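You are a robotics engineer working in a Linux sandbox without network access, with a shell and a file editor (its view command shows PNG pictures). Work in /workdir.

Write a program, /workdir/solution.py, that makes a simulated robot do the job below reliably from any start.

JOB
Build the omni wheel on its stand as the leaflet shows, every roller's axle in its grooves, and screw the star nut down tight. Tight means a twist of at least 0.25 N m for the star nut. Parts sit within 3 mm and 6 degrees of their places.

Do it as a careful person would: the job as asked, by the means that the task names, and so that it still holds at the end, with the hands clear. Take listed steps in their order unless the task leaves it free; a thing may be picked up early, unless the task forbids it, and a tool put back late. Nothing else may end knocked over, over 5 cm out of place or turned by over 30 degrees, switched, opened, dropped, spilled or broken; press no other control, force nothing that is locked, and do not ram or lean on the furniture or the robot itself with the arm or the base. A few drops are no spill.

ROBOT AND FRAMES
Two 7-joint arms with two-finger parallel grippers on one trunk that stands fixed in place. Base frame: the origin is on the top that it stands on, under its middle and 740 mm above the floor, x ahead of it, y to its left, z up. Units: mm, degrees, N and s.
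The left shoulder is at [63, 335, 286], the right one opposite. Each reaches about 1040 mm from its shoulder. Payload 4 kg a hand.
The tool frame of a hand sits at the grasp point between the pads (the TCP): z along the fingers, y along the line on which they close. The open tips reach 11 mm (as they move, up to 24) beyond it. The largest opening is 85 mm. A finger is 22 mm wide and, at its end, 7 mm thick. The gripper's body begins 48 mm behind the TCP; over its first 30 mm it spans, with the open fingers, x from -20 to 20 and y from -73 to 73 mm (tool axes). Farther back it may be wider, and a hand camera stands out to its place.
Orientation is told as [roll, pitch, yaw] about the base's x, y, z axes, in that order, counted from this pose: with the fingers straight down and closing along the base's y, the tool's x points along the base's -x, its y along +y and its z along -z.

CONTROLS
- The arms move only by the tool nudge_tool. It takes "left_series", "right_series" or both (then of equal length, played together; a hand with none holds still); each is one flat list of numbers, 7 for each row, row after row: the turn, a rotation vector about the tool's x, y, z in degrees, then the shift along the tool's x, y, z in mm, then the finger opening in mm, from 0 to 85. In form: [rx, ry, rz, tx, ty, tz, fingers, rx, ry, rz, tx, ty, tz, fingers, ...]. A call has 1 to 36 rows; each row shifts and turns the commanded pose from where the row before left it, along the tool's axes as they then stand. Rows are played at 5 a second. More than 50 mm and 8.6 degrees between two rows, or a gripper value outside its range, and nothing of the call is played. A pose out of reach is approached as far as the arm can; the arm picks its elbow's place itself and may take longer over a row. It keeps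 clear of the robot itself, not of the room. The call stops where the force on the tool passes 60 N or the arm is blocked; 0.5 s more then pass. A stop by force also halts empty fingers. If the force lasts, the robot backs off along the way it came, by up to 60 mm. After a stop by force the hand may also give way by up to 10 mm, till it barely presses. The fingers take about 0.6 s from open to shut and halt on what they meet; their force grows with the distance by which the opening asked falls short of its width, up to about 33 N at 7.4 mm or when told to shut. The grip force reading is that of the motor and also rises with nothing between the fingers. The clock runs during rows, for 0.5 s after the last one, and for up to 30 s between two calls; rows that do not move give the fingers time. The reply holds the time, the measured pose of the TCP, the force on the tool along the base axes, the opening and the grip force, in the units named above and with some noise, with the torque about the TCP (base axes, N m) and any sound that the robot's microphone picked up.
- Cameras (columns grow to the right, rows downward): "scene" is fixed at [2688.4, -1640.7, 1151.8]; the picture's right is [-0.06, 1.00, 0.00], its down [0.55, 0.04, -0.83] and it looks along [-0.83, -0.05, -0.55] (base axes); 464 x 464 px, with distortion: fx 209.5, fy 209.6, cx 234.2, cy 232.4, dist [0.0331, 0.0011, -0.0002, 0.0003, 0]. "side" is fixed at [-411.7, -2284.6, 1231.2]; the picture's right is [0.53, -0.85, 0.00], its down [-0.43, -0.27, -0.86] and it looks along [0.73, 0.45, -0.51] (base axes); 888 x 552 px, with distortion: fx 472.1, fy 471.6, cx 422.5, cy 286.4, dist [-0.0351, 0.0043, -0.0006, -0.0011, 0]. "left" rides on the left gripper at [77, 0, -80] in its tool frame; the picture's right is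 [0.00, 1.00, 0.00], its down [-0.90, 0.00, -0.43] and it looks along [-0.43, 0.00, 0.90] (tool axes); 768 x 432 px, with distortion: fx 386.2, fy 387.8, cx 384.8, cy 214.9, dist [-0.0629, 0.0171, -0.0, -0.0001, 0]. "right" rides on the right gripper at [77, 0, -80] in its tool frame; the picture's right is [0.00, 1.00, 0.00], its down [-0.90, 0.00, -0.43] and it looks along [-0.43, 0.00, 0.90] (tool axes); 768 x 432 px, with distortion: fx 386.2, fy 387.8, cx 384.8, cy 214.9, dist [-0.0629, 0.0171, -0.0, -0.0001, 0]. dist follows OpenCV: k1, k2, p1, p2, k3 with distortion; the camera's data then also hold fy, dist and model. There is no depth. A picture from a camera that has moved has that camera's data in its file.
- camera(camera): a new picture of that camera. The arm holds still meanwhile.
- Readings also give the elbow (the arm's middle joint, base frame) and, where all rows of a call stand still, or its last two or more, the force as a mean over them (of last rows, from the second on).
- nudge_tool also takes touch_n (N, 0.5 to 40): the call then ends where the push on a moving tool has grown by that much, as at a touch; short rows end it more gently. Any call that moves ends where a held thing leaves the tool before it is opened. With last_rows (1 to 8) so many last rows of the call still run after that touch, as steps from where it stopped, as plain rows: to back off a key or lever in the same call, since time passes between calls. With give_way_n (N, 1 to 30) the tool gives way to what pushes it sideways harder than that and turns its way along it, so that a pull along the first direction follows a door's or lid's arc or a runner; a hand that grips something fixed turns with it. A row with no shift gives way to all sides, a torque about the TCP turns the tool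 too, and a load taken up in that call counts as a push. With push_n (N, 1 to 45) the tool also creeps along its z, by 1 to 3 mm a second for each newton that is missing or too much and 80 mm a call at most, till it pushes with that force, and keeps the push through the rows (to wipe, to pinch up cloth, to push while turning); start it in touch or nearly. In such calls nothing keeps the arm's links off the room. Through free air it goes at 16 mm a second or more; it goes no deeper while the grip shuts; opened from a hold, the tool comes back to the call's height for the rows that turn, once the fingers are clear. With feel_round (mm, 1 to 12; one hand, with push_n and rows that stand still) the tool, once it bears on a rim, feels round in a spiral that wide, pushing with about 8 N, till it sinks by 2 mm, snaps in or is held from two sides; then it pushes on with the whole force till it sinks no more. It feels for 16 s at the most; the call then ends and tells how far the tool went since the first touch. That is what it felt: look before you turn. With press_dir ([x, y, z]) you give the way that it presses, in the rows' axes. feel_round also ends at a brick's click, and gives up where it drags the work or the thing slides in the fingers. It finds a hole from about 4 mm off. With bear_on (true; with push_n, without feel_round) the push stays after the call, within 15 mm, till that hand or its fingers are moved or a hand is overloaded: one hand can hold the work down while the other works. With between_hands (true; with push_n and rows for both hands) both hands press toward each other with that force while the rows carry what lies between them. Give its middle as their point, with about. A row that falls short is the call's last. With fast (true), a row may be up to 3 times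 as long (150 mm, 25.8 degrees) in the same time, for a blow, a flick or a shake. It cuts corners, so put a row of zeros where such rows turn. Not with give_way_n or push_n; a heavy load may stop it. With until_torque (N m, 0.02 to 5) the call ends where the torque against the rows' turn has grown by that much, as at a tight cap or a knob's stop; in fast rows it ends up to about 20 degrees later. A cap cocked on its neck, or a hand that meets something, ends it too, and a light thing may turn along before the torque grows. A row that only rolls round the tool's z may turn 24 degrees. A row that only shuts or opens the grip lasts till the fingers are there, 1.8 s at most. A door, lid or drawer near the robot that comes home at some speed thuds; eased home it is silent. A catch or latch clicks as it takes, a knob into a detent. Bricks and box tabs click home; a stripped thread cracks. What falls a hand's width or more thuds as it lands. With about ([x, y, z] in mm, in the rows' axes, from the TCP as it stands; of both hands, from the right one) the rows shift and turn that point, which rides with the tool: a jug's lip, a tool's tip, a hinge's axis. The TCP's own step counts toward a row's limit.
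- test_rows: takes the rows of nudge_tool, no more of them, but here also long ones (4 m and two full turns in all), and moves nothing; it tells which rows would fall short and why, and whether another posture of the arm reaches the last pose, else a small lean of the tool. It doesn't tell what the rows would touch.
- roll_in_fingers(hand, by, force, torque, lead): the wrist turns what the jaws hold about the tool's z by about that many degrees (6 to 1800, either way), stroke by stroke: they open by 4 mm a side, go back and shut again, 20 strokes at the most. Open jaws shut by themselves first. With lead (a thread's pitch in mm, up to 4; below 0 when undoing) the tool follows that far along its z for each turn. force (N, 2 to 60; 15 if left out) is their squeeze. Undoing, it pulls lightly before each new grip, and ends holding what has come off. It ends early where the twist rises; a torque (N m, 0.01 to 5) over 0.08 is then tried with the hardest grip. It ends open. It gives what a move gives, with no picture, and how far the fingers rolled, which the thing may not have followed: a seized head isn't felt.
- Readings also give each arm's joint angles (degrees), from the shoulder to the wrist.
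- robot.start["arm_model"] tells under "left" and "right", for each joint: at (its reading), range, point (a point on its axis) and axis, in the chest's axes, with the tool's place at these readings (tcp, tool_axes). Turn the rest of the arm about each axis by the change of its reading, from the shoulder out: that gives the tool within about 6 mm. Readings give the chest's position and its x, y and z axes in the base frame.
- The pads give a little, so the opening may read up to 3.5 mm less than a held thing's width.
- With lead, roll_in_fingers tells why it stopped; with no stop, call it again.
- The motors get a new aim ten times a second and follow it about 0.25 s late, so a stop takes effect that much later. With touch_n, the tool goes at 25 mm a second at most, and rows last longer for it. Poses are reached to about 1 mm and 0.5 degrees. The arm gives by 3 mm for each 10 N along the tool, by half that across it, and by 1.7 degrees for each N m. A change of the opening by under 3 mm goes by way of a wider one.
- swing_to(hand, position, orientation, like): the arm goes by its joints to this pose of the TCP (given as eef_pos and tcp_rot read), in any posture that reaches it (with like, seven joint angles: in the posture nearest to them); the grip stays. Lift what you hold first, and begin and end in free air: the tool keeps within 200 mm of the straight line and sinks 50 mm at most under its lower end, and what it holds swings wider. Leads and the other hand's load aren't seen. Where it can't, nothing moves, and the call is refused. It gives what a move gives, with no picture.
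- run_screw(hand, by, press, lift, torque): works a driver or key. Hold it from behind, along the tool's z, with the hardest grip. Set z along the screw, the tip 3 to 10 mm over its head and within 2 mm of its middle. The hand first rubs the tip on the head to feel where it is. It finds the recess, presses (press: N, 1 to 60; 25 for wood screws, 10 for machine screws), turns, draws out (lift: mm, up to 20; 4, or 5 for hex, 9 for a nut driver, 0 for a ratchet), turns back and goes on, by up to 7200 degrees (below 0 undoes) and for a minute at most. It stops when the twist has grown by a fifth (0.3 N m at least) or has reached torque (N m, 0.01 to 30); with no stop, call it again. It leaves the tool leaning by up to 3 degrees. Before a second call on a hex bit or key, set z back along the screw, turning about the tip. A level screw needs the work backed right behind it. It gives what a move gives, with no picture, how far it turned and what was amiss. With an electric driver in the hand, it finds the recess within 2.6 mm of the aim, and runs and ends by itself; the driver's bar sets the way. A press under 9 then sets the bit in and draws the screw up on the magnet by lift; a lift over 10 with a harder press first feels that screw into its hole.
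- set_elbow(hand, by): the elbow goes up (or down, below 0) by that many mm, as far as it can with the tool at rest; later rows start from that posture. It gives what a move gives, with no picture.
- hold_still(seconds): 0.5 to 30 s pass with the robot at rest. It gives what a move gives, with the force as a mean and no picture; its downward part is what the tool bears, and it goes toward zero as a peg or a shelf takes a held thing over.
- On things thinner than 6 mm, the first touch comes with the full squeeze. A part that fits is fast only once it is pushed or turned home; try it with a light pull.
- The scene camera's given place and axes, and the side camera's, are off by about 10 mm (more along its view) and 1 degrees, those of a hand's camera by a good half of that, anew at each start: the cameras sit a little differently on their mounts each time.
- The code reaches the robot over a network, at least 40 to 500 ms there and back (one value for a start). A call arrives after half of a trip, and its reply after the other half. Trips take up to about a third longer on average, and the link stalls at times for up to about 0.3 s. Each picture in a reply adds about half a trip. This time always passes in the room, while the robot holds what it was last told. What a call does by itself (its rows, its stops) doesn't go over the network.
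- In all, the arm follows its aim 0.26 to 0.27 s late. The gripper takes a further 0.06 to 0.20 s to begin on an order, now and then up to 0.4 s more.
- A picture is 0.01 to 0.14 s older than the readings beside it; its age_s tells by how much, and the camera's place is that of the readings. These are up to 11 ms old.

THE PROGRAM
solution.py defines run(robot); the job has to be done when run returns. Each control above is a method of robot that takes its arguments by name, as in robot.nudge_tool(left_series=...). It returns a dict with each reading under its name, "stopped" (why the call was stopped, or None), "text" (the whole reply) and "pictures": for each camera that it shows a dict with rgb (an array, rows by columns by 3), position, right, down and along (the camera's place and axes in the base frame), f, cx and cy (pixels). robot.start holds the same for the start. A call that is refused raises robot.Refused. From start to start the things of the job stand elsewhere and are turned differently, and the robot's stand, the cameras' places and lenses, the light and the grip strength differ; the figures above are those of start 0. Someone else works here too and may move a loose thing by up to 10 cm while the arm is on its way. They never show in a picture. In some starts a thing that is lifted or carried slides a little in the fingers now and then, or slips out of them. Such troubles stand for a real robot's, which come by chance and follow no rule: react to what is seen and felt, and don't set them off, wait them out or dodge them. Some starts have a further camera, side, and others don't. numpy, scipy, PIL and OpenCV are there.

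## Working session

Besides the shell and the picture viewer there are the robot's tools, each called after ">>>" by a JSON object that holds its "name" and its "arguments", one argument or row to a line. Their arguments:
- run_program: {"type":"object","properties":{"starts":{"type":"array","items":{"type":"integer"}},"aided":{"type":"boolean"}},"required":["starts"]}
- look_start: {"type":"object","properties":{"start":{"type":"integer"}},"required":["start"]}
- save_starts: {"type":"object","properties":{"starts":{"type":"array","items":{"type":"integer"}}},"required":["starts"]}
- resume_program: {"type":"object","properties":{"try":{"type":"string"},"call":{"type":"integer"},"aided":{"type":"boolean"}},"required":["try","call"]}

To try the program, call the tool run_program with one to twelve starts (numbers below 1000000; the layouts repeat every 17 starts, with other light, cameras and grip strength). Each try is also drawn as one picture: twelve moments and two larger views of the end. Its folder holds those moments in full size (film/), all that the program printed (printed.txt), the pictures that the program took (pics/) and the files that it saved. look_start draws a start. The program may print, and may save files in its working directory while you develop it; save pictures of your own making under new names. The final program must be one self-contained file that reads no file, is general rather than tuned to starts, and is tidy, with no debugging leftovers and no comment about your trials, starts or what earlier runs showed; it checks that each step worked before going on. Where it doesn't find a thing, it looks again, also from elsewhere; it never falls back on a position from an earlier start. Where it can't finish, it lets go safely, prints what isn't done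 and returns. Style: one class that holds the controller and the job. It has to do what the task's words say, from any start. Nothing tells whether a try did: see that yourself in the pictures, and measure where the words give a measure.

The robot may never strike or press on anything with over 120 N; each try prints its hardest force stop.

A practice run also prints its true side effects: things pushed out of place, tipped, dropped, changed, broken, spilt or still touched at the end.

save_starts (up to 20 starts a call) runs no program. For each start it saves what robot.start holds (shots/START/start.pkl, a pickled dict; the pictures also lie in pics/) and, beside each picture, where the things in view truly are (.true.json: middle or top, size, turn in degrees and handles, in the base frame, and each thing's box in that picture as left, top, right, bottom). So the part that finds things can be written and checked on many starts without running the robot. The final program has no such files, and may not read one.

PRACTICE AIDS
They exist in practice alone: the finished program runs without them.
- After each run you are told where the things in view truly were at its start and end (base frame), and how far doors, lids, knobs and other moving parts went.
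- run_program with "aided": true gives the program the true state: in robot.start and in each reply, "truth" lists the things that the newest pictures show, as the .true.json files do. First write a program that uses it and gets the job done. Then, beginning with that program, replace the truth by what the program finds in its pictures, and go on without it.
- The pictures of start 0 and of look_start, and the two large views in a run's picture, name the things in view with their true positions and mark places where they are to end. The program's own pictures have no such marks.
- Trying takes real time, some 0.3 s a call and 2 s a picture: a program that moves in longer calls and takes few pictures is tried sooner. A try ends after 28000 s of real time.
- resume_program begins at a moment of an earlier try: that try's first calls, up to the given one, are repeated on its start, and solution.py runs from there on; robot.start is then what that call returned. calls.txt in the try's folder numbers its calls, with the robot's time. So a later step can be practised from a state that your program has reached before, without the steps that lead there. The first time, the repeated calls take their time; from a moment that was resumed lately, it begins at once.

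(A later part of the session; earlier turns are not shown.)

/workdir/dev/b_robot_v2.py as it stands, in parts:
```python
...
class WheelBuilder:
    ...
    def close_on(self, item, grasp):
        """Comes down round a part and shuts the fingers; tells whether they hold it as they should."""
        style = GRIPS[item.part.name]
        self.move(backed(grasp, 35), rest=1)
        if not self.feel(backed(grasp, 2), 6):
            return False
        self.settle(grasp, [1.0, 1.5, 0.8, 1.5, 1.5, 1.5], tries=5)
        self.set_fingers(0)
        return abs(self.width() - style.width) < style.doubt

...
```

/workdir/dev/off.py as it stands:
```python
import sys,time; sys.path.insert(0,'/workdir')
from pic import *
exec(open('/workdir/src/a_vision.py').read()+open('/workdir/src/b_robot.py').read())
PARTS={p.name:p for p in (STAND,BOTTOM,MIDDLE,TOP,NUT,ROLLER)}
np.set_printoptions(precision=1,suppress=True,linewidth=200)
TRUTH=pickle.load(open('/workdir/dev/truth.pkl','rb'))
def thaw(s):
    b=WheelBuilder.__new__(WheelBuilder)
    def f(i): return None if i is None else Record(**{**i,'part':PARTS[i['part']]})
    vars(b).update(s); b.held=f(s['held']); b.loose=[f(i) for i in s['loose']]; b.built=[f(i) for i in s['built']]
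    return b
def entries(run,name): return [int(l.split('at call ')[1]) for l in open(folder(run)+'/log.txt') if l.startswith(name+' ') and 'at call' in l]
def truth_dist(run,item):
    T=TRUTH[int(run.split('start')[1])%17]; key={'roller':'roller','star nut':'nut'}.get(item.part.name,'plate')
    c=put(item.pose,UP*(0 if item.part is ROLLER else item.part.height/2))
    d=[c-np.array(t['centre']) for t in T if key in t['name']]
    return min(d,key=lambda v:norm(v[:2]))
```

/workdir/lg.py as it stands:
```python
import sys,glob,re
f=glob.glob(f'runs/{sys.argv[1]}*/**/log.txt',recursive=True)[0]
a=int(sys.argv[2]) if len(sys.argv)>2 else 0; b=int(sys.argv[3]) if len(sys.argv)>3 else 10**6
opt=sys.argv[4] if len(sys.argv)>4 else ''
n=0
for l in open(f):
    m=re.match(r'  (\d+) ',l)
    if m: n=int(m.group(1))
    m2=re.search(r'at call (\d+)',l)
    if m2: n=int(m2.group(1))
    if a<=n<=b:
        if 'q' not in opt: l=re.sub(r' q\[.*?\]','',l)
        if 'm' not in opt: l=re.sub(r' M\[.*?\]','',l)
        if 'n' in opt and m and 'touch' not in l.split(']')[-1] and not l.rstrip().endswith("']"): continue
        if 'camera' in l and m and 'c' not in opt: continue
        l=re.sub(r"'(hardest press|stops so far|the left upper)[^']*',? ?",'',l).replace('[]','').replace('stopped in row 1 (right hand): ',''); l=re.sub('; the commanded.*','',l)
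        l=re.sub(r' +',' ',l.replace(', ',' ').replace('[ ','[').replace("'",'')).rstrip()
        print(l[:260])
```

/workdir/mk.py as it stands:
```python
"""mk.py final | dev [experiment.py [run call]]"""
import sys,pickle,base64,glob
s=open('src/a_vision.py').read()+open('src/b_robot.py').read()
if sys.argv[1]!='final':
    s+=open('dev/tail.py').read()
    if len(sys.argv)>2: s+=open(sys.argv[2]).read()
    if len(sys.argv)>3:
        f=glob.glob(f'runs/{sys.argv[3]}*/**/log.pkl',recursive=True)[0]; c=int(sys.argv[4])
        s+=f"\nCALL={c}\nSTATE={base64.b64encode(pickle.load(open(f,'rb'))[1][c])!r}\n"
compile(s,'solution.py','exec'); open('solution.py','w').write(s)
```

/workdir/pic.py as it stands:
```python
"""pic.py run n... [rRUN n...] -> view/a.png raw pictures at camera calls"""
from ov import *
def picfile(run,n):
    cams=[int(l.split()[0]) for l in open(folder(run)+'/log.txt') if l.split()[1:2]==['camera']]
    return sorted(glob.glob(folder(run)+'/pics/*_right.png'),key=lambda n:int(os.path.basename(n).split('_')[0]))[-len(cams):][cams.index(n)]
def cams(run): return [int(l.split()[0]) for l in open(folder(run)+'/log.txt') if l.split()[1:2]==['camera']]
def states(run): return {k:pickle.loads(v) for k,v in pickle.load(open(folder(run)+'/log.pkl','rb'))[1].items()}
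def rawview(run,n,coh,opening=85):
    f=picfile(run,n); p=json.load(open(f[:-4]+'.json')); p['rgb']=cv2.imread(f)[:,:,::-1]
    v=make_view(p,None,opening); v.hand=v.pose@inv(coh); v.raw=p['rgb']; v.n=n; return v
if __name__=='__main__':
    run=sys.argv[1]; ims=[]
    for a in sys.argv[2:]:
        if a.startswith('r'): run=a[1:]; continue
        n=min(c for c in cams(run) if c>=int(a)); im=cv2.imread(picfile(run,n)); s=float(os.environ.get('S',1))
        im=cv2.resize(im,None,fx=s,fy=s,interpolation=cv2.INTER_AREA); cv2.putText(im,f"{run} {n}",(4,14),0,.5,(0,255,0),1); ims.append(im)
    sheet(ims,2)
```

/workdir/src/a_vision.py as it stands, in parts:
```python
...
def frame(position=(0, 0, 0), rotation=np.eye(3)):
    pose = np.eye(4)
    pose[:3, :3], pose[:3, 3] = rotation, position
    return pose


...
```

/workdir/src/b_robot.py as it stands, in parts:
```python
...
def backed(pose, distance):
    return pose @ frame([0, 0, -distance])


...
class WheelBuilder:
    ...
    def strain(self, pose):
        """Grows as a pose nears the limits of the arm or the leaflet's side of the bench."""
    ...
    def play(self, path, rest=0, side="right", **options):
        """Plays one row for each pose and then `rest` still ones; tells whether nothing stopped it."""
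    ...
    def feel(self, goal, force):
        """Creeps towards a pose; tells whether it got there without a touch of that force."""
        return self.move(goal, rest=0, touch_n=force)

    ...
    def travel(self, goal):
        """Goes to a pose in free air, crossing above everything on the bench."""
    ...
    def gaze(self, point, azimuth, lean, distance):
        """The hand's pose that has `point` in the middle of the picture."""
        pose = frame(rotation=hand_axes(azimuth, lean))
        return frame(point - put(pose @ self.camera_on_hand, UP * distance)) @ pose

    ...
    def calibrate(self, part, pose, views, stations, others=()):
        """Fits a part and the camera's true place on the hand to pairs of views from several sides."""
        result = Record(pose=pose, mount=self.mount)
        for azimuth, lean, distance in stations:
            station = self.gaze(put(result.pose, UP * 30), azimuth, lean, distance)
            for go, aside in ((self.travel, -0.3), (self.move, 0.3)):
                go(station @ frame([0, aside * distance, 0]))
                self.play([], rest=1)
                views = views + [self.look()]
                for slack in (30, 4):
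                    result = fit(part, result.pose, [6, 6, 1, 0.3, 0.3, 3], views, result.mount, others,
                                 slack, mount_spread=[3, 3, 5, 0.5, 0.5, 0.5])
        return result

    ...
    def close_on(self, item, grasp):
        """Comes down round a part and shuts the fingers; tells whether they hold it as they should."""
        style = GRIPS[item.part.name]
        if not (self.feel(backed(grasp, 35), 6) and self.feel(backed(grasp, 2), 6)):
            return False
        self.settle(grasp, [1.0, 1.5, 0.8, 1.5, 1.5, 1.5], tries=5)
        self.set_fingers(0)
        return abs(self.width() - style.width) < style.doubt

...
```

```bash
cd /workdir && python3 lg.py 014 36 300 q | grep -v "^ [0-9]* nudge[0-9]* t\|^ [0-9]* swing0 t" | cut -c1-175 | head -120; python3 lg.py 014 36 41 q | cut -c1-150
```

```text
target q [ 43. 45.2 0. 61.1 19.7 96.2 -139.4]
!! Refused swing_to it found no way there; nothing moved {hand: right position: [490.6 -77.9 225.0] orientation: [0.0 29.80999999999999 85.43] like: [43.00293720002229 45.2333
arrived (np.float64(0.4582575694956107) np.float64(0.2880672234729226))
add_bottom_plate at call 39
add_plate [orange plate] at call 39
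thread_on [ np.float64(41.8)] at call 39
 fit orange plate [554.4 -153.5 153.3] h175.3 t0.1 d[-0.1 0.2 -0.1][0.2 0.1 -0.1] s0.98
 43 nudge1 {touch_n: 8} t124.5 [555.9 -147.1 167.2] [0.0 29.8 85.4] F[-0.3 -0.2 -1.3] w58.6 q[34 50 3 64 21 86 -132]
 46 nudge1 {touch_n: 8} t128.5 [555.6 -148.7 145.2] [0.6 29.7 85.7] F[-0.6 -0.3 -1.0] w58.6 q[34 51 3 65 21 84 -133]
 49 nudge1 {touch_n: 8} t131.9 [555.9 -146.7 134.2] [0.6 29.7 85.7] F[0.7 0.3 -1.0] w58.6 q[34 52 3 65 21 83 -133]
 50 nudge2 {touch_n: 8} t134.8 [554.1 -149.1 80.0] [0.1 29.3 85.4] F[0.1 0.4 -0.9] w58.6 q[34 55 2 69 22 76 -136]
 51 nudge1 {touch_n: 8} t136.5 [556.2 -148.6 59.7] [0.2 29.8 85.9] F[0.5 0.4 -1.1] w58.6 q[34 57 3 69 22 74 -137]
!! Mishap nothing bears the orange plate (call 52)
free_hand [] at call 52
set_down at call 52
 53 nudge2 {touch_n: 20} t141.8 [555.7 -147.7 171.5] [0.1 29.7 85.9] F[-0.7 0.8 -1.7] w58.6 q[34 49 2 64 22 87 -132]
!! Refused swing_to it found no way there; nothing moved {hand: right position: [505.2981428935404 -317.9239867895364 225.0] orientation: [0.1921400553943803 29.61151294365665
 58 nudge2 {touch_n: 4} t163.6 [506.6 -319.3 25.3] [0.1 29.8 -83.4] F[0.1 -0.2 0.0] w58.6 q[-19 49 -3 99 -34 50 140] stopped in row 2 (right hand): the force on the tool chang
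let_go [74.6 40] at call 58
follow_stand at call 61
 fit stand [558.6 -152.5 -0. ] h85.0 t0.0 d[1.9 -3.4 -0. ][-0. 0. -0.4] s0.30
 fit stand [490. -84.2 0.2] h85.3 t0.1 d[1.8 1.2 0.2][0.1 -0. 0.5] s0.89
see_on_stand [orange plate np.float64(37.8) np.float64(44.8)] at call 64
 fit orange plate [492.4 -83.2 44.4] h86.0 t2.2 d[1.1 -2.3 2.6][2.1 0.6 0.6] s0.09
 fit orange plate [488.7 -83.8 44.7] h82.7 t1.5 d[0.2 1.3 2.9][-1.5 -0.1 -2.6] s0.08
!! see_on_stand -> None (call 71)
search [orange plate] at call 71
follow_stand at call 71
 fit stand [489.9 -84. 0.1] h85.4 t0.2 d[0.1 0.1 0.1][0.1 -0.1 0.1] s0.85
 fit stand [489.9 -84. 0.1] h85.4 t0.2 d[0.1 0.1 0.1][0.1 -0.1 0.5] s0.85
survey [] at call 75
 fit orange plate [504.8 -314.1 0. ] h6.3 t0.4 d[-1.5 -2. -7. ][0.2 0.3 -1.6] s0.96
fetch [orange plate ] at call 84
 fit orange plate [505.7 -314.6 -0.3] h6.4 t0.3 d[0.8 -0.6 -0.4][0.1 -0.2 0.1] s0.96
grasp [orange plate ] at call 87
 88 nudge2 {touch_n: 6} t218.9 [503.2 -293.0 54.2] [0.5 30.0 96.5] F[0.3 -0.1 -1.0] w74.5 q[27 45 5 102 34 49 -133]
 89 nudge1 {touch_n: 6} t220.9 [504.7 -308.4 26.4] [-0.2 29.7 96.6] F[-0.3 0.3 -0.1] w74.5 q[27 47 7 104 36 43 -135]
 94 nudge1 {touch_n: 15} t227.2 [504.7 -309.0 35.7] [0.2 29.5 96.3] F[-0.5 0.6 -0.8] w58.7 q[26 46 7 104 35 44 -133]
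 fit orange plate [501.2 -272.1 96.7] h6.4 t0.2 d[0. -1.1 0.1][-0.2 -0.2 -0.2] s0.99
grasp -> True
thread_on [ np.float64(41.8)] at call 97
 fit orange plate [489.9 -84. 153. ] h-4.7 t0.4 d[-0. -0. 0.1][0. 0.1 -0. ] s1.00
 102 nudge1 {touch_n: 8} t238.3 [490.4 -76.1 167.3] [0.6 29.5 85.6] F[-0.8 0.6 -0.7] w58.7 q[43 48 2 66 18 88 -140]
 104 nudge1 {touch_n: 8} t241.2 [491.7 -78.3 144.8] [0.6 29.5 85.6] F[-0.1 0.2 -1.9] w58.7 q[43 50 2 67 18 86 -141]
 106 nudge1 {touch_n: 8} t243.5 [491.2 -78.2 136.5] [0.0 29.6 84.8] F[-0.6 -2.8 -0.9] w58.7 q[43 50 3 68 18 84 -142]
 107 nudge2 {touch_n: 8} t246.4 [491.0 -78.0 82.2] [-0.1 29.7 85.3] F[0.4 -2.0 0.0] w58.7 q[44 54 3 70 18 78 -144]
 108 nudge1 {touch_n: 8} t248.2 [490.9 -78.1 68.0] [0.1 29.6 85.4] F[0.3 -2.4 0.2] w58.7 q[44 56 3 71 18 76 -144] the force on the tool changed by as much as was asked
let_go [74] at call 108
see_on_stand [orange plate np.float64(37.8) np.float64(44.8)] at call 110
 fit orange plate [490.3 -84. 41.8] h85.7 t0.1 d[0.2 -0.3 0. ][0.1 -0.1 0.4] s0.99
 fit orange plate [489.6 -83.2 41.8] h85.7 t0.1 d[0.8 0.7 -0. ][-0. 0.1 0. ] s0.96 mount [7.7 1.9 5.3] [0.03 0.21 -0.5]
 fit orange plate [489.5 -83. 41.8] h85.7 t0.0 d[0.1 0.1 -0. ][-0. 0. -0.] s0.96 mount [7.7 1.9 5.3] [0.08 0.2 -0.5]
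 fit orange plate [489.5 -82.9 41.9] h85.8 t0.0 d[0.2 0. 0.1][0. 0. 0.1] s0.97 mount [7.7 2. 5.1] [0.12 0.2 -0.59]
 fit orange plate [489.5 -82.9 42. ] h85.8 t0.1 d[-0. 0. 0.1][0. 0. 0.] s0.97 mount [7.7 2. 5. ] [0.12 0.19 -0.59]
 fit orange plate [490.1 -83.7 42.1] h85.8 t0.1 d[-0.8 -0.7 0.1][-0. 0.1 -0. ] s0.96 mount [7.9 2.7 4.9] [0.04 0.21 -0.59]
 fit orange plate [490.2 -83.7 42.2] h85.8 t0.1 d[-0. -0. 0.1][-0. 0. 0.] s0.96 mount [8. 2.7 4.8] [0.02 0.21 -0.59]
 fit orange plate [490.1 -83.8 42. ] h85.9 t0.1 d[-0. 0. -0.2][-0. -0. 0.] s0.93 mount [7.9 2.9 5. ] [0.06 0.22 -0.62]
 fit orange plate [490.1 -83.7 41.8] h85.9 t0.1 d[0. 0. -0.2][-0. -0. 0.] s0.93 mount [7.8 2.9 5.1] [0.07 0.22 -0.62]
 fit orange plate [490. -83.8 41.5] h85.8 t0.1 d[-0.1 0.1 -0.3][0. -0. -0.] s0.94 mount [7.8 2.7 5.4] [0.02 0.23 -0.59]
 fit orange plate [490. -83.8 41.5] h85.8 t0.1 d[0. 0. -0.][0. -0. -0.] s0.94 mount [7.8 2.7 5.4] [0.02 0.23 -0.59]
 fit orange plate [490.1 -83.9 41.9] h85.8 t0.1 d[-0.1 -0.1 0.4][0. 0.1 0. ] s0.94 mount [7.9 2.4 5.1] [-0.06 0.22 -0.59]
 fit orange plate [490.1 -83.9 42. ] h85.8 t0.1 d[-0. -0. 0.][0. 0. 0.] s0.94 mount [7.9 2.4 5.1] [-0.07 0.22 -0.59]
stand [490. -84.2 0. ] h85.3 t0.0
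add_rollers [270] at call 135
fetch [roller ] at call 135
 fit roller [315.5 -260.2 29. ] h83.0 t0.8 d[0.1 -0.5 1.6][-0.6 0. -1.5] s0.70
grasp [roller ] at call 141
 142 nudge2 {touch_n: 6} t322.2 [316.0 -253.5 72.5] [0.8 10.1 83.2] F[0.0 0.4 -0.3] w76.2 q[25 25 0 133 17 30 -138]
 143 nudge1 {touch_n: 6} t324.2 [315.9 -258.6 42.7] [0.8 10.0 83.2] F[0.5 -0.1 -0.6] w76.2 q[26 30 2 135 19 22 -139]
 146 nudge1 {touch_n: 15} t328.4 [316.2 -258.3 50.1] [0.8 10.0 83.2] F[-0.6 0.3 -0.1] w61.7 q[26 29 2 134 18 24 -138]
 fit roller [318.4 -245.5 136.8] h-96.9 t10.0 d[0.6 -0.5 0.1][0.3 -0. -0.2] s0.90
grasp -> True
lay_roller [orange plate 270] at call 149
 fit roller [534.8 -87.2 108.4] h-4.0 t0.3 d[-0.1 0. -2.2][0.1 0. -0.2] s0.88
 fit orange plate [490. -83.7 42.1] h85.8 t0.2 d[0.1 0.1 0.2][0. 0. -0.1] s0.94
 156 nudge1 {touch_n: 5} t345.9 [536.1 -86.4 79.3] [0.5 0.1 176.0] F[-0.7 0.5 -0.2] w61.7 q[27 44 0 85 0 51 -32]
let_go [70 32] at call 156
touch_roller [] at call 158
 161 nudge1 {touch_n: 3} t354.6 [535.8 -87.4 95.1] [0.0 0.0 176.0] F[-1.1 0.4 -0.5] w0.0 q[27 42 0 85 0 52 -31] the force on the tool changed by as much as was asked
fetch [roller ] at call 161
 fit roller [307.7 -319.4 29.2] h82.4 t0.8 d[0.2 -0.6 0.7][-0.4 0. 2.2] s0.65
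grasp [roller ] at call 167
 168 nudge2 {touch_n: 6} t370.1 [309.4 -304.2 72.0] [0.9 20.1 83.0] F[-0.4 0.5 -0.4] w76.0 q[26 27 0 133 29 35 -150]
 169 nudge1 {touch_n: 6} t372.2 [309.1 -315.0 41.3] [1.0 19.6 82.5] F[-0.4 -0.5 0.1] w76.0 q[26 32 4 135 33 27 -152]
 172 nudge1 {touch_n: 15} t376.1 [308.3 -316.0 49.5] [0.7 20.1 82.4] F[0.0 -0.6 0.3] w62.0 q[25 31 1 135 34 29 -154]
 fit roller [310.6 -290.6 133.7] h-97.0 t19.9 d[0.6 -0.4 -0.1][0.7 -0. 0.3] s0.92
grasp -> True
lay_roller [orange plate 0] at call 175
 fit roller [451.2 -108.6 111.9] h85.9 t0.3 d[-0.1 -0. -0. ][-0.2 -0. 0.2] s0.91
 fit orange plate [448.6 -153.4 42.4] h86.2 t0.3 d[0.2 1.5 0.2][0. 0.1 0.4] s0.18
!! Mishap the orange plate is not in its place (call 179)
free_hand [] at call 179
set_down at call 179
 183 nudge2 {touch_n: 4} t404.5 [503.9 -312.3 27.4] [0.6 -0.1 -174.3] F[0.2 0.6 0.5] w62.0 q[3 41 1 107 0 32 4] stopped in row 2 (right hand): the force on the tool changed by
let_go [78.0 40] at call 183
follow_stand at call 186
 fit stand [456.3 -149.1 -0. ] h86.7 t0.0 d[5.6 -5.8 -0. ][0. -0. 1.4] s0.18
 fit stand [489.3 -84.8 0.3] h85.5 t0.2 d[-0.2 0.6 0.3][0.1 -0.1 -0.6] s0.92
touch_roller [] at call 189
 193 nudge1 {touch_n: 3} t426.7 [492.0 -38.8 90.7] [-0.4 0.0 -94.0] F[1.0 0.1 -0.2] w0.0 q[32 42 -2 88 2 51 51]
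!! touch_roller -> None (call 193)
search [roller] at call 193
follow_stand at call 193
 fit stand [489.5 -84.2 0.3] h85.5 t0.1 d[0.6 -0.1 0.3][-0.1 -0. 0. ] s0.89
 fit stand [489.7 -84.3 0.3] h85.5 t0.2 d[0.9 -0.3 0.3][0.1 -0.1 -0.6] s0.89
 fit roller [533.4 -87.6 71.6] h176.0 t0.2 d[-0.2 0.9 -4.2][-0.2 0. 2. ] s0.93
 fit roller [492.7 -40.7 72.8] h85.9 t0.4 d[-0. 0.7 -3. ][0.4 0. 1.9] s0.70
 fit roller [446.1 -81.7 74.6] h175.8 t0.2 d[0.3 -0. -1.2][-0.2 0. 1.8] s0.82
 fit roller [486.7 -128. 75.7] h85.7 t0.2 d[0.8 -0.3 -0.1][0.2 -0. 1.7] s0.67
survey [] at call 197
 fit roller [502.9 -311. 20.4] h5.0 t1.2 d[-1.1 0.1 -5.6][-1.2 0. -1. ] s0.92
 fit roller [437.3 -72.6 25.9] h167.5 t0.1 d[-1.3 0.5 -0.1][0.1 -0. -6.5] s0.72
 fit roller [535.3 -76.2 26. ] h-2.8 t0.0 d[-0.7 -2.2 -0. ][0. -0. -2.8] s1.00
 fit roller [343.5 -143. 26. ] h84.2 t0.1 d[-1.5 2.2 0. ][-0.1 -0. 6.2] s0.56
 fit roller [336.3 -201.3 25.5] h87.5 t0.1 d[-0.5 1.6 -0.5][0.1 -0. 3.5] s0.57
 fit roller [743.4 -134.1 25.9] h87.3 t0.0 d[-0. -0.4 -0.1][0. 0. 3.3] s0.65
 fit roller [529.9 -97.5 26.1] h155.0 t0.1 d[0.3 -0.4 0.1][-0.1 0. -1. ] s0.93
 fit roller [659.6 -288.9 25.7] h13.6 t0.2 d[-0.2 1.1 -0.3][-0.2 0. 1.6] s0.57
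 fit roller [883.5 -286.6 25.2] h96.3 t0.1 d[0.1 -2.5 -0.8][-0.1 -0. 0.3] s0.57
 fit roller [714.9 -120. 26.4] h45.4 t0.2 d[0.6 -0.6 0.4][0.2 -0. -2.6] s0.69
 37 nudge3 t104.1 [508.9 -357.6 224.2] [0.0 29.7 -83.5] F[-0.3 0.3 -1.3] w58.6 q[-22 32 -1 86 -26 78 127]
target q [ 43. 45.2 0. 61.1 19.7 96.2 -139.4]
!! Refused swing_to it found no way there; nothing moved {hand: right position: [490.6 -77.9 225.0] orientation: [0.0 29.80999999999999 85.43] like: [
 38 swing0 t111.9 [500.1 -217.4 264.8] [-0.2 0.0 -170.1] F[0.7 0.5 -1.0] w58.6 q[14 22 0 87 0 71 -4]
 39 swing0 t119.6 [490.4 -77.8 224.6] [0.2 30.0 85.4] F[0.0 -0.1 -0.9] w58.6 q[44 45 3 61 18 96 -137]
arrived (np.float64(0.4582575694956107) np.float64(0.2880672234729226))
add_bottom_plate at call 39
add_plate [orange plate] at call 39
thread_on [ np.float64(41.8)] at call 39
 40 swing0 t121.0 [556.1 -148.1 224.0] [0.2 29.9 85.5] F[0.3 0.6 -1.6] w58.6 q[34 47 2 58 22 94 -129]
 41 nudge5 t122.8 [555.0 -147.8 178.8] [0.0 29.8 85.4] F[-0.1 0.1 -1.7] w58.6 q[34 49 2 63 22 88 -132]
```

```bash
cd /workdir && python3 - <<'E'
s=open('src/b_robot.py').read()
def rep(a,b):
    global s
    assert s.count(a)==1,a
    s=s.replace(a,b)
rep("if not (self.feel(backed(grasp, 35), 6) and self.feel(backed(grasp, 2), 6)):","if not self.feel(backed(grasp, 2), 6):")
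rep('''            for go, aside in ((self.travel, -0.3), (self.move, 0.3)):
                go(station @ frame([0, aside * distance, 0]))
                self.play([], rest=1)
''','''            for aside in (-0.3, 0.3):
                self.travel(station @ frame([0, aside * distance, 0]))
''')
open('src/b_robot.py','w').write(s)
E
python3 mk.py dev && cd dev && python3 - <<'E'
from off import *
b=thaw(states('013_start19')[entries('013_start19','survey')[0]])
T=TRUTH
for s in range(17):
    st=[t for t in T[s] if 'stand' in t['name']][0]['centre']; out=[]
    for z,stations in ((30,((0, 0, 300), (-100, 0, 280), (110, 20, 280))),(72,((110, 25, 210), (20, 0, 220), (-90, 0, 220)))):
        for az,lean,d in stations:
            for a in (-.3,.3):
                p=b.gaze(np.array([st[0],st[1],z]),az,lean,d)@frame([0,a*d,0]); out.append(f"{b.strain(p):.0f}/{p[2,3]:.0f}")
    print(s,' '.join(out))
E
```

```text
0 0/221 0/221 0/203 0/203 0/208 0/208 0/178 0/178 0/191 0/191 0/191 0/191
1 0/221 0/221 0/203 0/203 0/208 0/208 0/178 0/178 0/191 0/191 0/191 0/191
2 0/221 0/221 0/203 0/203 0/208 0/208 0/178 0/178 0/191 0/191 0/191 0/191
3 0/221 0/221 0/203 0/203 0/208 0/208 0/178 0/178 0/191 0/191 0/191 0/191
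4 0/221 0/221 0/203 0/203 0/208 0/208 0/178 0/178 0/191 0/191 0/191 0/191
5 0/221 0/221 0/203 0/203 0/208 0/208 0/178 0/178 0/191 0/191 0/191 0/191
6 0/221 0/221 0/203 0/203 0/208 0/208 0/178 0/178 0/191 0/191 0/191 0/191
7 0/221 0/221 0/203 0/203 0/208 0/208 0/178 0/178 0/191 0/191 0/191 0/191
8 0/221 0/221 0/203 0/203 0/208 0/208 0/178 0/178 0/191 0/191 0/191 0/191
9 0/221 0/221 0/203 0/203 0/208 0/208 0/178 0/178 0/191 0/191 0/191 0/191
10 0/221 0/221 0/203 0/203 0/208 0/208 0/178 0/178 0/191 0/191 0/191 0/191
11 0/221 0/221 0/203 0/203 0/208 0/208 0/178 0/178 0/191 0/191 0/191 0/191
12 0/221 0/221 0/203 0/203 0/208 0/208 0/178 0/178 0/191 0/191 0/191 0/191
13 0/221 0/221 0/203 0/203 0/208 0/208 0/178 0/178 0/191 0/191 0/191 0/191
14 0/221 0/221 0/203 0/203 0/208 0/208 0/178 0/178 0/191 0/191 0/191 0/191
15 0/221 0/221 0/203 0/203 0/208 0/208 0/178 0/178 0/191 0/191 0/191 0/191
16 0/221 0/221 0/203 0/203 0/208 0/208 0/178 0/178 0/191 0/191 0/191 0/191
```

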